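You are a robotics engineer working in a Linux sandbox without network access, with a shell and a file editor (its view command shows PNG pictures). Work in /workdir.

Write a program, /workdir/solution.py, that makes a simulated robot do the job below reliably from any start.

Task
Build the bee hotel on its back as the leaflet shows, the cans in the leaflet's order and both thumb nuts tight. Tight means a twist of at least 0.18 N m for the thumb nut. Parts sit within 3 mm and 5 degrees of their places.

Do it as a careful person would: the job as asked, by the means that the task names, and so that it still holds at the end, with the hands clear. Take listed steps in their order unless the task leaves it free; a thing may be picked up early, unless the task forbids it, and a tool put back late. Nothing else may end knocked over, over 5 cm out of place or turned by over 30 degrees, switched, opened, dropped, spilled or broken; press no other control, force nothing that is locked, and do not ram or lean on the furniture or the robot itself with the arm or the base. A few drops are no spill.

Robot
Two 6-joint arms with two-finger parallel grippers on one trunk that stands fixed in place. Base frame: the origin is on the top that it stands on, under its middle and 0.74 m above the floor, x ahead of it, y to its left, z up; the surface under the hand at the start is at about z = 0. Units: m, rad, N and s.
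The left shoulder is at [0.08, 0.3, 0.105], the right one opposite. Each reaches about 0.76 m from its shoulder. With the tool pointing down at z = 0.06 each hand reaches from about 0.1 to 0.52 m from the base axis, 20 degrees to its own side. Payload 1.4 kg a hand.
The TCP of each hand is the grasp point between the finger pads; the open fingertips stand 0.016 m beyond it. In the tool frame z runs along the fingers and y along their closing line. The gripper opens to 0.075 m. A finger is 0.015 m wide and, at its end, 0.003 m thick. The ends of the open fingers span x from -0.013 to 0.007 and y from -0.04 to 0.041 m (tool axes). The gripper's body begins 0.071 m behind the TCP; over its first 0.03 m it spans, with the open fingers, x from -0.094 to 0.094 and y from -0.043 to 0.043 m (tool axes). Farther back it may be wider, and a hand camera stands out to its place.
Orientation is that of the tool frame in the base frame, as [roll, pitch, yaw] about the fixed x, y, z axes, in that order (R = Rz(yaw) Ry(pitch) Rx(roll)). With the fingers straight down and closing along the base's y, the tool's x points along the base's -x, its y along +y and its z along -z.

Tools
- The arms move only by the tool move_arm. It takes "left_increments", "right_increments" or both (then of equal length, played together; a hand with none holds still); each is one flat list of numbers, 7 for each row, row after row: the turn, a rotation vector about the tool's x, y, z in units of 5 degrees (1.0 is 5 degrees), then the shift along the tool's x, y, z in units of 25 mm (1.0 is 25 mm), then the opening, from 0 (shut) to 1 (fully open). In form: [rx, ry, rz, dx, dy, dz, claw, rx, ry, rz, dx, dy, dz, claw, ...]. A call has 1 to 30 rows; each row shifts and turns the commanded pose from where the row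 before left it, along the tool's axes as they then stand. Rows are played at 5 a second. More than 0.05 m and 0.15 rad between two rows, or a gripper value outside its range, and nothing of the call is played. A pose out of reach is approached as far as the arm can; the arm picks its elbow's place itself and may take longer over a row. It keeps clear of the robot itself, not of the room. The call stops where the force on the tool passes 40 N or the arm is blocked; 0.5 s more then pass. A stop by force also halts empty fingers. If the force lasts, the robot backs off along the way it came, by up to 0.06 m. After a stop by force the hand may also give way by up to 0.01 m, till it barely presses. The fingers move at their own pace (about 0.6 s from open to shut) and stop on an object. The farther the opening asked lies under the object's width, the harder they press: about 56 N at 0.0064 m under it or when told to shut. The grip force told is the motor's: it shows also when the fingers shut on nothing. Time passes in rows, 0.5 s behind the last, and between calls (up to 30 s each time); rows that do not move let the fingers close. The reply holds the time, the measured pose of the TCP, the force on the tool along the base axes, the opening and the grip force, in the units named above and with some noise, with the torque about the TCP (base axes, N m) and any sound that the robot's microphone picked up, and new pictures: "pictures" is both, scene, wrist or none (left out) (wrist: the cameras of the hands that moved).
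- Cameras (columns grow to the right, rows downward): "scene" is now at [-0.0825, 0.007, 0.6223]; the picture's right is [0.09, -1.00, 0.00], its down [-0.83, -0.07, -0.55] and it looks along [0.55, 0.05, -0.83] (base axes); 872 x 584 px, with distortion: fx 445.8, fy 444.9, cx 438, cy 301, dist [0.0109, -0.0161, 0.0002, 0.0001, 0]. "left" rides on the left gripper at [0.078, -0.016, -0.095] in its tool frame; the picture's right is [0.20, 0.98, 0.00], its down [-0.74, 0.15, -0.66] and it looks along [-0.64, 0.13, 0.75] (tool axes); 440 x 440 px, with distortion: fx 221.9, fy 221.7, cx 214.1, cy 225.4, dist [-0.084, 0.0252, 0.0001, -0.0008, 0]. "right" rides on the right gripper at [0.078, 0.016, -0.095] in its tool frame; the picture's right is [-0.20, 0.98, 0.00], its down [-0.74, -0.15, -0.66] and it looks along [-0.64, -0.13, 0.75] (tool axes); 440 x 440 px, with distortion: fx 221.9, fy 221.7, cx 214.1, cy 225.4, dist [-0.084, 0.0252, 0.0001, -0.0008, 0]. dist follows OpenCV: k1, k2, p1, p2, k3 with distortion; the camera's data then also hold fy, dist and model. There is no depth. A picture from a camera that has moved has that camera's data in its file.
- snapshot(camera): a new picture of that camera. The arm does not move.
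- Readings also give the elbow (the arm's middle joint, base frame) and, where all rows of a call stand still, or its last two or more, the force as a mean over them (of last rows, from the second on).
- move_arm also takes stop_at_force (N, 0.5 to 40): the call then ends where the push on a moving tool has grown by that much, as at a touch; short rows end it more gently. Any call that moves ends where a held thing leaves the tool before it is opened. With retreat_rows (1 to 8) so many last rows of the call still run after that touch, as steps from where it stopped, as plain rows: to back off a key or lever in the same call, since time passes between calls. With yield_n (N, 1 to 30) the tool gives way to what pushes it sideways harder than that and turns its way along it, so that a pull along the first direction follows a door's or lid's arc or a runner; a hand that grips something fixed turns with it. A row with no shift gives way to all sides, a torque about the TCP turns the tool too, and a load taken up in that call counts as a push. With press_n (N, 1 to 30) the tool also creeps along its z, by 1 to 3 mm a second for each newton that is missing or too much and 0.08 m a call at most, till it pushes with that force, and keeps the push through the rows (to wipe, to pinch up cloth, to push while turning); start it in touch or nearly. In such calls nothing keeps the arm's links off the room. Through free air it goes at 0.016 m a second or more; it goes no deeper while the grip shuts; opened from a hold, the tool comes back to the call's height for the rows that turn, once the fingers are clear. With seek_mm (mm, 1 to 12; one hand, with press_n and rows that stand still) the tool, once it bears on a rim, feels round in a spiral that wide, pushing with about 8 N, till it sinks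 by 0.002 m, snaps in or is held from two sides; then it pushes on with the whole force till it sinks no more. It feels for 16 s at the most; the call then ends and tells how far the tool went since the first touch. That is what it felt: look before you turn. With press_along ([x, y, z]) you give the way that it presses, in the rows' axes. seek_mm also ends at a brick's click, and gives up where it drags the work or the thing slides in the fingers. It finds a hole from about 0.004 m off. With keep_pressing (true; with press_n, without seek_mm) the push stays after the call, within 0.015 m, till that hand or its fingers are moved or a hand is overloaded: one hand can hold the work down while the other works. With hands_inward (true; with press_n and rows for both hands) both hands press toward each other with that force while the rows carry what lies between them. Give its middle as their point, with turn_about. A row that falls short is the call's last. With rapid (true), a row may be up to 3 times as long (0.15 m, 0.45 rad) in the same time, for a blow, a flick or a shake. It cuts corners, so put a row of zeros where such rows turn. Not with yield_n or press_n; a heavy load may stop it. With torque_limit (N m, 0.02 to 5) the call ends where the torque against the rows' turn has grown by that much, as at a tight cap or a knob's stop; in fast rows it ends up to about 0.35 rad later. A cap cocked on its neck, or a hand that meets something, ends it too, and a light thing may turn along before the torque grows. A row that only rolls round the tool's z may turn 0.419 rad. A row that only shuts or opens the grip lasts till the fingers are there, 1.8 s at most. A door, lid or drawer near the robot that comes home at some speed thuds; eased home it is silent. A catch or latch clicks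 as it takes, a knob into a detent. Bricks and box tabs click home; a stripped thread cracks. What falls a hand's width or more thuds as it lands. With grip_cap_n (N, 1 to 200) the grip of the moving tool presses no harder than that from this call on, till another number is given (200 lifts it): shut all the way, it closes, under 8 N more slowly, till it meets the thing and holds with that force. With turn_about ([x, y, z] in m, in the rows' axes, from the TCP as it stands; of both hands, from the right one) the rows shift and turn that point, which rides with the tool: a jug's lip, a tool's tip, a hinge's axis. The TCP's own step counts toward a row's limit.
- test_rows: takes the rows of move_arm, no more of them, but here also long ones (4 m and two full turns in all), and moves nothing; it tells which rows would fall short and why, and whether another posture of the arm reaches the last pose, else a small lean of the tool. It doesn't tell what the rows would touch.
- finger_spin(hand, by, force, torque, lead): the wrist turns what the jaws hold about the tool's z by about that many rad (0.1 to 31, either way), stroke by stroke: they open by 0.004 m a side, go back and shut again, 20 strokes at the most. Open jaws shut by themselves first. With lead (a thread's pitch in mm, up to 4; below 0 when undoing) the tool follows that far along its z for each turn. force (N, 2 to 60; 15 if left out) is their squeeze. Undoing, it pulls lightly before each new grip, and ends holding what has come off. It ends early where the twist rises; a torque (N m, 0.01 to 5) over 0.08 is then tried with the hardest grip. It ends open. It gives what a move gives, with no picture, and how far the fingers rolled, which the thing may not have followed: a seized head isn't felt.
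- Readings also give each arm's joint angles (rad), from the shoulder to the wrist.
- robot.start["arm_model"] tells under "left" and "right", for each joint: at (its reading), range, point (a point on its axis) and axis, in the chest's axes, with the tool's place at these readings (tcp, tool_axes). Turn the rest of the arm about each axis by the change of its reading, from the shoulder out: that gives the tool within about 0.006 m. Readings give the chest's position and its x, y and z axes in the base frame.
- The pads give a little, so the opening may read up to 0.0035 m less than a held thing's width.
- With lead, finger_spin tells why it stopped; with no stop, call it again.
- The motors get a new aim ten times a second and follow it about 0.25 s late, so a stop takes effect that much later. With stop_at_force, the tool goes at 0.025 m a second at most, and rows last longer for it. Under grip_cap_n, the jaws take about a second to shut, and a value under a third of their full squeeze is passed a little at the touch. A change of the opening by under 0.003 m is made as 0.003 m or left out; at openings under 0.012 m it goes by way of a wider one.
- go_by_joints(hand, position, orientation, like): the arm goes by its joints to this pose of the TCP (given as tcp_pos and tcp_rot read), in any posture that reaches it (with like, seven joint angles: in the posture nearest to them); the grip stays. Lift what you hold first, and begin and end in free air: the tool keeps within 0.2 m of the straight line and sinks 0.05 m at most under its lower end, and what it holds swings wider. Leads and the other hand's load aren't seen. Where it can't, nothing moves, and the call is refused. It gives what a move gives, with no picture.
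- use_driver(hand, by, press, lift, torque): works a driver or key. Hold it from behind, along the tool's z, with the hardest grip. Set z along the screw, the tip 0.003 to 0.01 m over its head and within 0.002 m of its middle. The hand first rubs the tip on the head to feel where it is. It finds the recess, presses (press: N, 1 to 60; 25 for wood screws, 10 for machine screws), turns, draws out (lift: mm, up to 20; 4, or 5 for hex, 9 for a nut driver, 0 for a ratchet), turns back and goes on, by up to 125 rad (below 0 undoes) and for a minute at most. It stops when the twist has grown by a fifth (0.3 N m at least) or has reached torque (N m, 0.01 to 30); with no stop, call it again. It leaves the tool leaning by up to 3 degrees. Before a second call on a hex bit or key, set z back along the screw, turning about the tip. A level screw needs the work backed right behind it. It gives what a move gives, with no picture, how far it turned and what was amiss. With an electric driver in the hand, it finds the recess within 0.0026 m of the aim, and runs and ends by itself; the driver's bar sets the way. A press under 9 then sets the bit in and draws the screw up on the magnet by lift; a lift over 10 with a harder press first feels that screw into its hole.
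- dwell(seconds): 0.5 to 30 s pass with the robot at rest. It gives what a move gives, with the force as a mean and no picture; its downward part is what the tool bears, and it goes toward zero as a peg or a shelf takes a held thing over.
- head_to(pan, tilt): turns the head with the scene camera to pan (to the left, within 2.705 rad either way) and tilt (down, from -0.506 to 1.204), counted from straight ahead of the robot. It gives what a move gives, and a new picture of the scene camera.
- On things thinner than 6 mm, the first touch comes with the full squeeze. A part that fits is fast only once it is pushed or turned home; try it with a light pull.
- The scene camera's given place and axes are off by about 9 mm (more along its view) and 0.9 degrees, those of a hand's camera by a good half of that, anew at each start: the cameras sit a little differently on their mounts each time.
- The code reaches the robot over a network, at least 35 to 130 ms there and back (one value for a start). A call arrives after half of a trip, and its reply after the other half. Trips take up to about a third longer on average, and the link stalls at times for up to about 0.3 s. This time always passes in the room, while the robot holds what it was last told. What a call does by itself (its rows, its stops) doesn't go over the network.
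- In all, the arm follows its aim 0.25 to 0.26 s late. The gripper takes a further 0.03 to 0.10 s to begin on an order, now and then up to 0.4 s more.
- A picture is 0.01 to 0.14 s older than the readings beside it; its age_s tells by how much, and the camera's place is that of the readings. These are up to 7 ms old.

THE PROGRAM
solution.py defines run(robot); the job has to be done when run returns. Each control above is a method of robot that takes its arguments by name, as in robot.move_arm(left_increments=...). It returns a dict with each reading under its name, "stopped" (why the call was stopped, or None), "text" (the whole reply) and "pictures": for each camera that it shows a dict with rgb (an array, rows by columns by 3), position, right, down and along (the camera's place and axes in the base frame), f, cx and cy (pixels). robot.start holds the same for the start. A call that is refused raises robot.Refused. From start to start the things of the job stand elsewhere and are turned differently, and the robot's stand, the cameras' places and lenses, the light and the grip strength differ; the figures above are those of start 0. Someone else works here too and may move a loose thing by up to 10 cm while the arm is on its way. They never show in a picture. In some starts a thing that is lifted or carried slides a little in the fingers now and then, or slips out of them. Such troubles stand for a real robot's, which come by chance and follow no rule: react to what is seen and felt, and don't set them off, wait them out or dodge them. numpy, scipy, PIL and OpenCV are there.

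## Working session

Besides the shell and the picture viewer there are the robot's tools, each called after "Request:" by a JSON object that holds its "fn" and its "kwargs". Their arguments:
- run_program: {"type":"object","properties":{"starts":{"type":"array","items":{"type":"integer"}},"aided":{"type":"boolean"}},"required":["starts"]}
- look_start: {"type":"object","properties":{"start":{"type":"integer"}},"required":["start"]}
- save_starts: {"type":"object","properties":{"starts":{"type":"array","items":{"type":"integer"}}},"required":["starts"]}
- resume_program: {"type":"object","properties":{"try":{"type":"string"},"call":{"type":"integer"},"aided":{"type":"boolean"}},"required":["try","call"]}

Start 0 reads:
clock: 0.0
left_tcp_pos: [0.3959, 0.2955, 0.1241]
left_tcp_rot: [-3.135, -0.01, -3.14]
left_contact_force: [0.1, -0.9, 1.0]
left_torque: [0.0, -0.02, 0.01]
left_gripper_width: 0.075
left_gripper_force: 0.0
left_joint angles: [0.009, 0.435, 0.0, 1.299, 1.419, 1.564, 0.009]
left_elbow: [0.191, 0.2991, 0.345]
right_tcp_pos: [0.3963, -0.2951, 0.127]
right_tcp_rot: [3.133, -0.011, 3.142]
right_contact_force: [0.1, -0.5, 0.0]
right_torque: [-0.03, 0.01, -0.01]
right_gripper_width: 0.075
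right_gripper_force: 0.2
right_joint angles: [0.009, 0.436, 0.0, 1.285, 1.431, 1.562, 0.009]
right_elbow: [0.192, -0.2991, 0.3441]
chest position: [0.0001, -0.0001, 0.1051]
chest axes: [[1.0, 0.0, 0.0], [0.0, 1.0, 0.0], [0.0, 0.0, 1.0]]
head pan, tilt: [0.089, 0.983]
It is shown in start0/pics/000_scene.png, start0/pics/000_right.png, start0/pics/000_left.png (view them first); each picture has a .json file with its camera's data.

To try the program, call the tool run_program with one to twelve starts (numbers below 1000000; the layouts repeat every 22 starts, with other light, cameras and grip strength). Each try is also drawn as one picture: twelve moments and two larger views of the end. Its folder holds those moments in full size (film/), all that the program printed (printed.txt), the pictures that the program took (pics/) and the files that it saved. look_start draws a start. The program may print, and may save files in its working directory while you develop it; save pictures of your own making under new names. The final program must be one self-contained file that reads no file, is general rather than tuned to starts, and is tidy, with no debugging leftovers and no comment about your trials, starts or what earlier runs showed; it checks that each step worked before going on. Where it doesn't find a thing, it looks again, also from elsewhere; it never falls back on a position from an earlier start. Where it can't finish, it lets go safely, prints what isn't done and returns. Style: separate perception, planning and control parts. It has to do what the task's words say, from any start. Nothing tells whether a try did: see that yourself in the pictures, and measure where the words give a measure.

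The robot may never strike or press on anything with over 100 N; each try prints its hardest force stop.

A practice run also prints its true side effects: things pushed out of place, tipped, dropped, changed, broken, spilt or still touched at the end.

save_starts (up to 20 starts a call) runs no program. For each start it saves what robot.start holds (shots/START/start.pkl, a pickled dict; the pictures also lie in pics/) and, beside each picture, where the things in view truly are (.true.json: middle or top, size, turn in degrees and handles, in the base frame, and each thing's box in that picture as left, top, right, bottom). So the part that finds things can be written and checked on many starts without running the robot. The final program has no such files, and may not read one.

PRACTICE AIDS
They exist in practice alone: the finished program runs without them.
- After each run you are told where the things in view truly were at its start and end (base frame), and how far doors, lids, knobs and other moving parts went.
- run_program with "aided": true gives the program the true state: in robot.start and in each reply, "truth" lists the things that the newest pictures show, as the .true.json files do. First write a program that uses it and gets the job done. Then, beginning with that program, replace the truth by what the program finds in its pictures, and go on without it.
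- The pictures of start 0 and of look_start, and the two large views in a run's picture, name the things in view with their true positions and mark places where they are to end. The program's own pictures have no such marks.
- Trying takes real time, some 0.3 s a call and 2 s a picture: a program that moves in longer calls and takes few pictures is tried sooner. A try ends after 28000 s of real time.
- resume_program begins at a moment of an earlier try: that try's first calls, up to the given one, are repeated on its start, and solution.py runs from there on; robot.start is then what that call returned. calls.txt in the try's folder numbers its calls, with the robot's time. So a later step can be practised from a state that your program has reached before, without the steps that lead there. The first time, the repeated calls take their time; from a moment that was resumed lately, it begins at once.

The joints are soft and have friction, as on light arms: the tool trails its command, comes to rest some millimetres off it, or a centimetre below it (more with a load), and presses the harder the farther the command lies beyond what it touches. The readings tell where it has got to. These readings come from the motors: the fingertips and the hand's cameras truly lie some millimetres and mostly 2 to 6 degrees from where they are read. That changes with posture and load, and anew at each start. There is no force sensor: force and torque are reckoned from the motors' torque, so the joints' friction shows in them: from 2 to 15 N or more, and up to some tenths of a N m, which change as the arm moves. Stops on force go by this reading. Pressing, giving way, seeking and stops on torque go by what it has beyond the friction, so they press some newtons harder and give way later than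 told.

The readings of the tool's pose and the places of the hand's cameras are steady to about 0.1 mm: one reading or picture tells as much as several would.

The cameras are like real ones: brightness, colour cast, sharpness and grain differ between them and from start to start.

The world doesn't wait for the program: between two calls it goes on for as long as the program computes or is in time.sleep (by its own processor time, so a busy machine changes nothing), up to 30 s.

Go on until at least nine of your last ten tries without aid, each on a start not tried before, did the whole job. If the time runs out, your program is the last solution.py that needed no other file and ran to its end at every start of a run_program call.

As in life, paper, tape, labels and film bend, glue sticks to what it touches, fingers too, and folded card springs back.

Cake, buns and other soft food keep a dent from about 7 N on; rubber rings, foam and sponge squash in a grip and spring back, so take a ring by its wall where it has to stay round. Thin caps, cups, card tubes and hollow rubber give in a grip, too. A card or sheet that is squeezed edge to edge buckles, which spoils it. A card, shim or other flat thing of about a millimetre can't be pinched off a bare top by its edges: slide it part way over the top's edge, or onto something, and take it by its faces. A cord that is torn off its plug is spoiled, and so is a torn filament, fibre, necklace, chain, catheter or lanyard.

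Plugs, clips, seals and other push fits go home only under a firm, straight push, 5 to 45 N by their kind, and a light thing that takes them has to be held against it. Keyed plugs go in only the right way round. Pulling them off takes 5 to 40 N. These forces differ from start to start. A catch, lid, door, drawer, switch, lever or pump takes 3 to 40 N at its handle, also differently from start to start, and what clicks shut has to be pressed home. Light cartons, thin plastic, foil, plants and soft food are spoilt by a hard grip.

```bash
cd /workdir; ls -laR . | head -50; cat start0/pics/*.json; nproc; free -g; python3 -V; pip list 2>/dev/null
```

```text
.:
total 16
drwxr-xr-x  4 agent agent 4096 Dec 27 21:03 .
drwxr-xr-x 22 root  root  4096 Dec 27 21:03 ..
drwxr-xr-x  2 agent agent 4096 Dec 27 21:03 pics
drwxr-xr-x  3 agent agent 4096 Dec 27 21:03 start0

./pics:
total 8
drwxr-xr-x 2 agent agent 4096 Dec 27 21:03 .
drwxr-xr-x 4 agent agent 4096 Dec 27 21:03 ..

./start0:
total 12
drwxr-xr-x 3 agent agent 4096 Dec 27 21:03 .
drwxr-xr-x 4 agent agent 4096 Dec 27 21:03 ..
drwxr-xr-x 2 agent agent 4096 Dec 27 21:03 pics

./start0/pics:
total 1180
drwxr-xr-x 2 agent agent   4096 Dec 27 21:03 .
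drwxr-xr-x 3 agent agent   4096 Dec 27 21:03 ..
-rw-r--r-- 1 agent agent    276 Jan  1  1970 000_left.json
-rw-r--r-- 1 agent agent 234098 Jan  1  1970 000_left.png
-rw-r--r-- 1 agent agent    277 Jan  1  1970 000_right.json
-rw-r--r-- 1 agent agent 281085 Jan  1  1970 000_right.png
-rw-r--r-- 1 agent agent    274 Jan  1  1970 000_scene.json
-rw-r--r-- 1 agent agent 667490 Jan  1  1970 000_scene.png
{"position": [0.3192, 0.2807, 0.2205], "right": [-0.2026, 0.9792, -0.0044], "down": [0.7471, 0.1575, 0.6459], "along": [0.6331, 0.1276, -0.7635], "f": 221.9, "cx": 214.1, "cy": 225.4, "fy": 221.7, "dist": [-0.084, 0.0252, 0.0001, -0.0008, 0], "model": "radial", "age_s": 0.11}{"position": [0.3193, -0.2797, 0.2237], "right": [0.2043, 0.9789, 0.0053], "down": [0.7469, -0.1593, 0.6456], "along": [0.6329, -0.128, -0.7637], "f": 221.9, "cx": 214.1, "cy": 225.4, "fy": 221.7, "dist": [-0.084, 0.0252, 0.0001, -0.0008, 0], "model": "radial", "age_s": 0.109}{"position": [-0.0825, 0.007, 0.6223], "right": [0.0893, -0.996, 0.0], "down": [-0.829, -0.0743, -0.5544], "along": [0.5521, 0.0495, -0.8323], "f": 445.8, "cx": 438.0, "cy": 301.0, "fy": 444.9, "dist": [0.0109, -0.0161, 0.0002, 0.0001, 0], "model": "radial", "age_s": 0.109}2
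               total        used        free      shared  buff/cache   available
Mem:               3           0           3           0           0           3
Swap:              0           0           0
Python 3.13.15
```

View /workdir/start0/pics/000_scene.png

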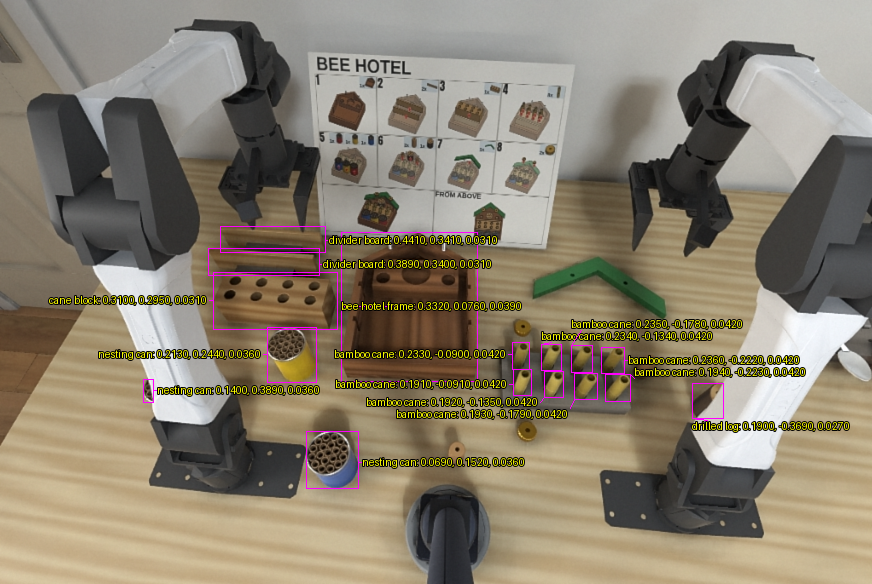

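View /workdir/start0/pics/000_right.png

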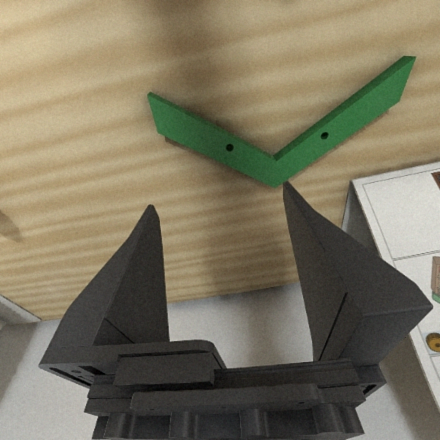

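View /workdir/start0/pics/000_left.png

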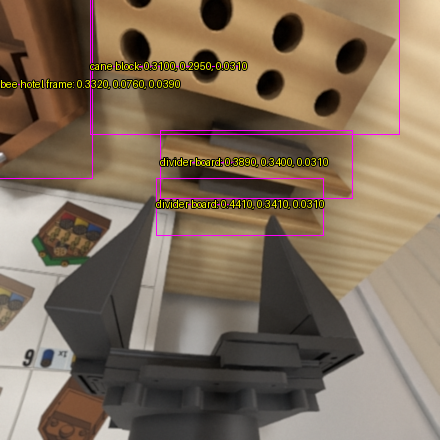

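Request:
{"fn": "save_starts", "kwargs": {"starts": [0,1,2,3,4,5,6,7,8,9,10]}}

```text
shots/0: start.pkl, pics/000_scene.true.json, pics/000_right.true.json, pics/000_left.true.json
shots/1: start.pkl, pics/000_scene.true.json, pics/000_right.true.json, pics/000_left.true.json
shots/2: start.pkl, pics/000_scene.true.json, pics/000_right.true.json, pics/000_left.true.json
shots/3: start.pkl, pics/000_scene.true.json, pics/000_right.true.json, pics/000_left.true.json
shots/4: start.pkl, pics/000_scene.true.json, pics/000_right.true.json, pics/000_left.true.json
shots/5: start.pkl, pics/000_scene.true.json, pics/000_right.true.json, pics/000_left.true.json
shots/6: start.pkl, pics/000_scene.true.json, pics/000_right.true.json, pics/000_left.true.json
shots/7: start.pkl, pics/000_scene.true.json, pics/000_right.true.json, pics/000_left.true.json
shots/8: start.pkl, pics/000_scene.true.json, pics/000_right.true.json, pics/000_left.true.json
shots/9: start.pkl, pics/000_scene.true.json, pics/000_right.true.json, pics/000_left.true.json
shots/10: start.pkl, pics/000_scene.true.json, pics/000_right.true.json, pics/000_left.true.json
```

Request:
{"fn": "save_starts", "kwargs": {"starts": [11,12,13,14,15,16,17,18,19,20,21]}}

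```text
shots/11: start.pkl, pics/000_scene.true.json, pics/000_right.true.json, pics/000_left.true.json
shots/12: start.pkl, pics/000_scene.true.json, pics/000_right.true.json, pics/000_left.true.json
shots/13: start.pkl, pics/000_scene.true.json, pics/000_right.true.json, pics/000_left.true.json
shots/14: start.pkl, pics/000_scene.true.json, pics/000_right.true.json, pics/000_left.true.json
shots/15: start.pkl, pics/000_scene.true.json, pics/000_right.true.json, pics/000_left.true.json
shots/16: start.pkl, pics/000_scene.true.json, pics/000_right.true.json, pics/000_left.true.json
shots/17: start.pkl, pics/000_scene.true.json, pics/000_right.true.json, pics/000_left.true.json
shots/18: start.pkl, pics/000_scene.true.json, pics/000_right.true.json, pics/000_left.true.json
shots/19: start.pkl, pics/000_scene.true.json, pics/000_right.true.json, pics/000_left.true.json
shots/20: start.pkl, pics/000_scene.true.json, pics/000_right.true.json, pics/000_left.true.json
shots/21: start.pkl, pics/000_scene.true.json, pics/000_right.true.json, pics/000_left.true.json
```

```bash
cd /workdir; ls -R shots/0; cat shots/0/pics/000_scene.true.json; echo; python3 -c "
import pickle
d=pickle.load(open('shots/0/start.pkl','rb'))
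for k,v in d.items():
    if k=='pictures':
        for c,p in v.items(): print(c,{a:(b if a!='rgb' else b.shape) for a,b in p.items()})
    else: print(k,v)
"; python3 -c "import cv2,scipy,numpy,PIL;print(cv2.__version__,scipy.__version__,numpy.__version__,PIL.__version__)"; python3 -c "import matplotlib"; which gcc g++ cc
```

```text
shots/0:
pics
start.pkl

shots/0/pics:
000_left.json
000_left.png
000_left.true.json
000_right.json
000_right.png
000_right.true.json
000_scene.json
000_scene.png
000_scene.true.json
{"time_s": 0.0, "things": [{"name": "bee hotel frame", "centre": [0.332, 0.076, 0.039], "size": [0.194, 0.253, 0.077], "yaw": -87.0, "tilt": 0, "foot_top_z": [0.0, 0.077], "box": [341, 232, 477, 381]}, {"name": "divider board", "centre": [0.389, 0.34, 0.031], "size": [0.178, 0.008, 0.045], "yaw": -90.0, "tilt": 0, "foot_top_z": [0.008, 0.053], "box": [208, 248, 319, 275]}, {"name": "divider board", "centre": [0.441, 0.341, 0.031], "size": [0.178, 0.008, 0.045], "yaw": -90.0, "tilt": 0, "foot_top_z": [0.008, 0.053], "box": [220, 226, 325, 252]}, {"name": "cane block", "centre": [0.31, 0.295, 0.031], "size": [0.168, 0.056, 0.062], "yaw": -90.0, "tilt": 0, "foot_top_z": [0.0, 0.062], "box": [213, 272, 337, 329]}, {"name": "bamboo cane", "centre": [0.191, -0.091, 0.042], "size": [0.016, 0.016, 0.072], "yaw": -89.0, "tilt": 0, "foot_top_z": [0.006, 0.078], "box": [513, 369, 531, 395]}, {"name": "bamboo cane", "centre": [0.233, -0.09, 0.042], "size": [0.016, 0.016, 0.072], "yaw": -89.0, "tilt": 0, "foot_top_z": [0.006, 0.078], "box": [512, 342, 529, 369]}, {"name": "bamboo cane", "centre": [0.192, -0.135, 0.042], "size": [0.016, 0.016, 0.072], "yaw": -89.0, "tilt": 0, "foot_top_z": [0.006, 0.078], "box": [544, 371, 563, 397]}, {"name": "bamboo cane", "centre": [0.234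, -0.134, 0.042], "size": [0.016, 0.016, 0.072], "yaw": -89.0, "tilt": 0, "foot_top_z": [0.006, 0.078], "box": [541, 344, 561, 370]}, {"name": "bamboo cane", "centre": [0.193, -0.179, 0.042], "size": [0.016, 0.016, 0.072], "yaw": -89.0, "tilt": 0, "foot_top_z": [0.006, 0.078], "box": [574, 373, 597, 399]}, {"name": "bamboo cane", "centre": [0.235, -0.178, 0.042], "size": [0.016, 0.016, 0.072], "yaw": -89.0, "tilt": 0, "foot_top_z": [0.006, 0.078], "box": [571, 345, 592, 372]}, {"name": "bamboo cane", "centre": [0.194, -0.223, 0.042], "size": [0.016, 0.016, 0.072], "yaw": -89.0, "tilt": 0, "foot_top_z": [0.006, 0.078], "box": [605, 374, 630, 401]}, {"name": "bamboo cane", "centre": [0.236, -0.222, 0.042], "size": [0.016, 0.016, 0.072], "yaw": -89.0, "tilt": 0, "foot_top_z": [0.006, 0.078], "box": [601, 347, 624, 373]}, {"name": "nesting can", "centre": [0.069, 0.152, 0.036], "size": [0.053, 0.053, 0.072], "yaw": -130.0, "tilt": 0, "foot_top_z": [0.0, 0.072], "box": [306, 431, 358, 488]}, {"name": "nesting can", "centre": [0.213, 0.244, 0.036], "size": [0.053, 0.053, 0.072], "yaw": -119.0, "tilt": 0, "foot_top_z": [0.0, 0.072], "box": [267, 327, 316, 382]}, {"name": "nesting can", "centre": [0.14, 0.389, 0.036], "size": [0.053, 0.053, 0.072], "yaw": -132.0, "tilt": 0, "foot_top_z": [0.0, 0.072], "box": [143, 379, 153, 402]}, {"name": "drilled log", "centre": [0.19, -0.369, 0.027], "size": [0.046, 0.046, 0.054], "yaw": -117.0, "tilt": 0, "foot_top_z": [0.0, 0.054], "box": [692, 383, 723, 418]}]}
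stopped None
text clock: 0.0
left_tcp_pos: [0.3959, 0.2955, 0.1241]
left_tcp_rot: [-3.135, -0.01, -3.14]
left_contact_force: [0.1, -0.9, 1.0]
left_torque: [0.0, -0.02, 0.01]
left_gripper_width: 0.075
left_gripper_force: 0.0
left_joint angles: [0.009, 0.435, 0.0, 1.299, 1.419, 1.564, 0.009]
left_elbow: [0.191, 0.2991, 0.345]
right_tcp_pos: [0.3963, -0.2951, 0.127]
right_tcp_rot: [3.133, -0.011, 3.142]
right_contact_force: [0.1, -0.5, 0.0]
right_torque: [-0.03, 0.01, -0.01]
right_gripper_width: 0.075
right_gripper_force: 0.2
right_joint angles: [0.009, 0.436, 0.0, 1.285, 1.431, 1.562, 0.009]
right_elbow: [0.192, -0.2991, 0.3441]
chest position: [0.0001, -0.0001, 0.1051]
chest axes: [[1.0, 0.0, 0.0], [0.0, 1.0, 0.0], [0.0, 0.0, 1.0]]
head pan, tilt: [0.089, 0.983]
clock 0.0
left_tcp_pos [0.3959, 0.2955, 0.1241]
left_tcp_rot [-3.135, -0.01, -3.14]
left_contact_force [0.1, -0.9, 1.0]
left_torque [0.0, -0.02, 0.01]
left_gripper_width 0.075
left_gripper_force 0.0
left_joint angles [0.009, 0.435, 0.0, 1.299, 1.419, 1.564, 0.009]
left_elbow [0.191, 0.2991, 0.345]
right_tcp_pos [0.3963, -0.2951, 0.127]
right_tcp_rot [3.133, -0.011, 3.142]
right_contact_force [0.1, -0.5, 0.0]
right_torque [-0.03, 0.01, -0.01]
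right_gripper_width 0.075
right_gripper_force 0.2
right_joint angles [0.009, 0.436, 0.0, 1.285, 1.431, 1.562, 0.009]
right_elbow [0.192, -0.2991, 0.3441]
chest position [0.0001, -0.0001, 0.1051]
chest axes [[1.0, 0.0, 0.0], [0.0, 1.0, 0.0], [0.0, 0.0, 1.0]]
head pan, tilt [0.089, 0.983]
scene {'position': array([-0.0825,  0.007 ,  0.6223]), 'right': array([ 0.0893, -0.996 ,  0.    ]), 'down': array([-0.829 , -0.0743, -0.5544]), 'along': array([ 0.5521,  0.0495, -0.8323]), 'f': 445.8, 'cx': 438.0, 'cy': 301.0, 'fy': 444.9, 'dist': array([ 0.0109, -0.0161,  0.0002,  0.0001,  0.    ]), 'model': 'radial', 'age_s': 0.109, 'rgb': (584, 872, 3)}
right {'position': array([ 0.3193, -0.2797,  0.2237]), 'right': array([0.2043, 0.9789, 0.0053]), 'down': array([ 0.7469, -0.1593,  0.6456]), 'along': array([ 0.6329, -0.128 , -0.7637]), 'f': 221.9, 'cx': 214.1, 'cy': 225.4, 'fy': 221.7, 'dist': array([-0.084 ,  0.0252,  0.0001, -0.0008,  0.    ]), 'model': 'radial', 'age_s': 0.109, 'rgb': (440, 440, 3)}
left {'position': array([0.3192, 0.2807, 0.2205]), 'right': array([-0.2026,  0.9792, -0.0044]), 'down': array([0.7471, 0.1575, 0.6459]), 'along': array([ 0.6331,  0.1276, -0.7635]), 'f': 221.9, 'cx': 214.1, 'cy': 225.4, 'fy': 221.7, 'dist': array([-0.084 ,  0.0252,  0.0001, -0.0008,  0.    ]), 'model': 'radial', 'age_s': 0.11, 'rgb': (440, 440, 3)}
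arm_model {'left': {'at': [0.0082, 0.43389, 0.0, 1.29922, 1.41895, 1.56382, 0.00908], 'range': [[-2.58309, 3.01942], [-1.53589, 2.05949], [0.0, 0.0], [0.03491, 3.05433], [-1.53589, 1.53589], [0.03491, 3.10669], [-2.05949, 2.05949]], 'point': [[0.06, 0.3, -0.0409], [0.08, 0.2998, 0.0], [0.08, 0.2998, 0.0], [0.191, 0.2989, 0.2396], [0.4425, 0.2969, 0.2592], [0.4812, 0.2966, 0.1847], [0.4413, 0.2966, 0.1499]], 'axis': [[0.0, 0.0, -1.0], [0.0082, 1.0, 0.0], [0.0, 0.0, 0.0], [0.0082, 1.0, 0.0], [0.0082, 1.0, 0.0], [0.9999, -0.0082, -0.0107], [0.0107, 0.0068, 0.9999]], 'slides': [False, False, False, False, False, False, False], 'tcp': [0.3959, 0.2957, 0.0193], 'tool_axes': [[-0.9999, -0.0009, 0.0107], [-0.001, 1.0, -0.0068], [-0.0107, -0.0068, -0.9999]]}, 'right': {'at': [0.00855, 0.43703, 0.0, 1.28421, 1.43117, 1.56224, 0.00873], 'range': [[-2.58309, 3.01942], [-1.53589, 2.05949], [0.0, 0.0], [0.03491, 3.05433], [-1.53589, 1.53589], [0.03491, 3.10669], [-2.05949, 2.05949]], 'point': [[0.06, -0.3, -0.0409], [0.08, -0.2998, 0.0], [0.08, -0.2998, 0.0], [0.1917, -0.2989, 0.2392], [0.443, -0.2967, 0.2618], [0.4817, -0.2964, 0.1874], [0.4418, -0.2965, 0.1525]], 'axis': [[0.0, 0.0, 1.0], [-0.0085, 1.0, 0.0], [0.0, 0.0, 0.0], [-0.0085, 1.0, 0.0], [-0.0085, 1.0, 0.0], [-0.9999, -0.0085, 0.0108], [-0.0109, 0.0085, -0.9999]], 'slides': [False, False, False, False, False, False, False], 'tcp': [0.3963, -0.2953, 0.022], 'tool_axes': [[-0.9999, 0.0003, 0.0109], [0.0004, 1.0, 0.0085], [-0.0109, 0.0085, -0.9999]]}}
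4.12.0 1.16.1 2.3.5 12.3.0Traceback (most recent call last):
  File "<string>", line 1, in <module>
    import matplotlib
ModuleNotFoundError: No module named 'matplotlib'
which: no gcc in (/usr/local/sbin:/usr/local/bin:/usr/sbin:/usr/bin:/sbin:/bin)
which: no g++ in (/usr/local/sbin:/usr/local/bin:/usr/sbin:/usr/bin:/sbin:/bin)
which: no cc in (/usr/local/sbin:/usr/local/bin:/usr/sbin:/usr/bin:/sbin:/bin)
```

```bash
cd /workdir; mkdir -p tmp; python3 -c "
import pickle,cv2,numpy as np
ims=[]
for s in range(22):
    d=pickle.load(open(f'shots/{s}/start.pkl','rb'))
    im=d['pictures']['scene']['rgb'][:,:,::-1].copy()
    cv2.putText(im,str(s),(10,30),0,1,(0,0,255),2)
    ims.append(im)
ims+= [ims[0]*0]*2
for k in range(6):
    a=ims[4*k:4*k+4]
    cv2.imwrite(f'tmp/m{k}.png',np.vstack([np.hstack(a[:2]),np.hstack(a[2:])]))
d=pickle.load(open(f'shots/0/start.pkl','rb'))
im=d['pictures']['scene']['rgb'][:,:,::-1]
cv2.imwrite('tmp/leaf.png',cv2.resize(im[40:260,295:590],None,fx=5,fy=5,interpolation=cv2.INTER_CUBIC))
cv2.imwrite('tmp/tab.png',cv2.resize(im[210:500,190:700],None,fx=3,fy=3,interpolation=cv2.INTER_CUBIC))
"
```

```text
(no output)
```

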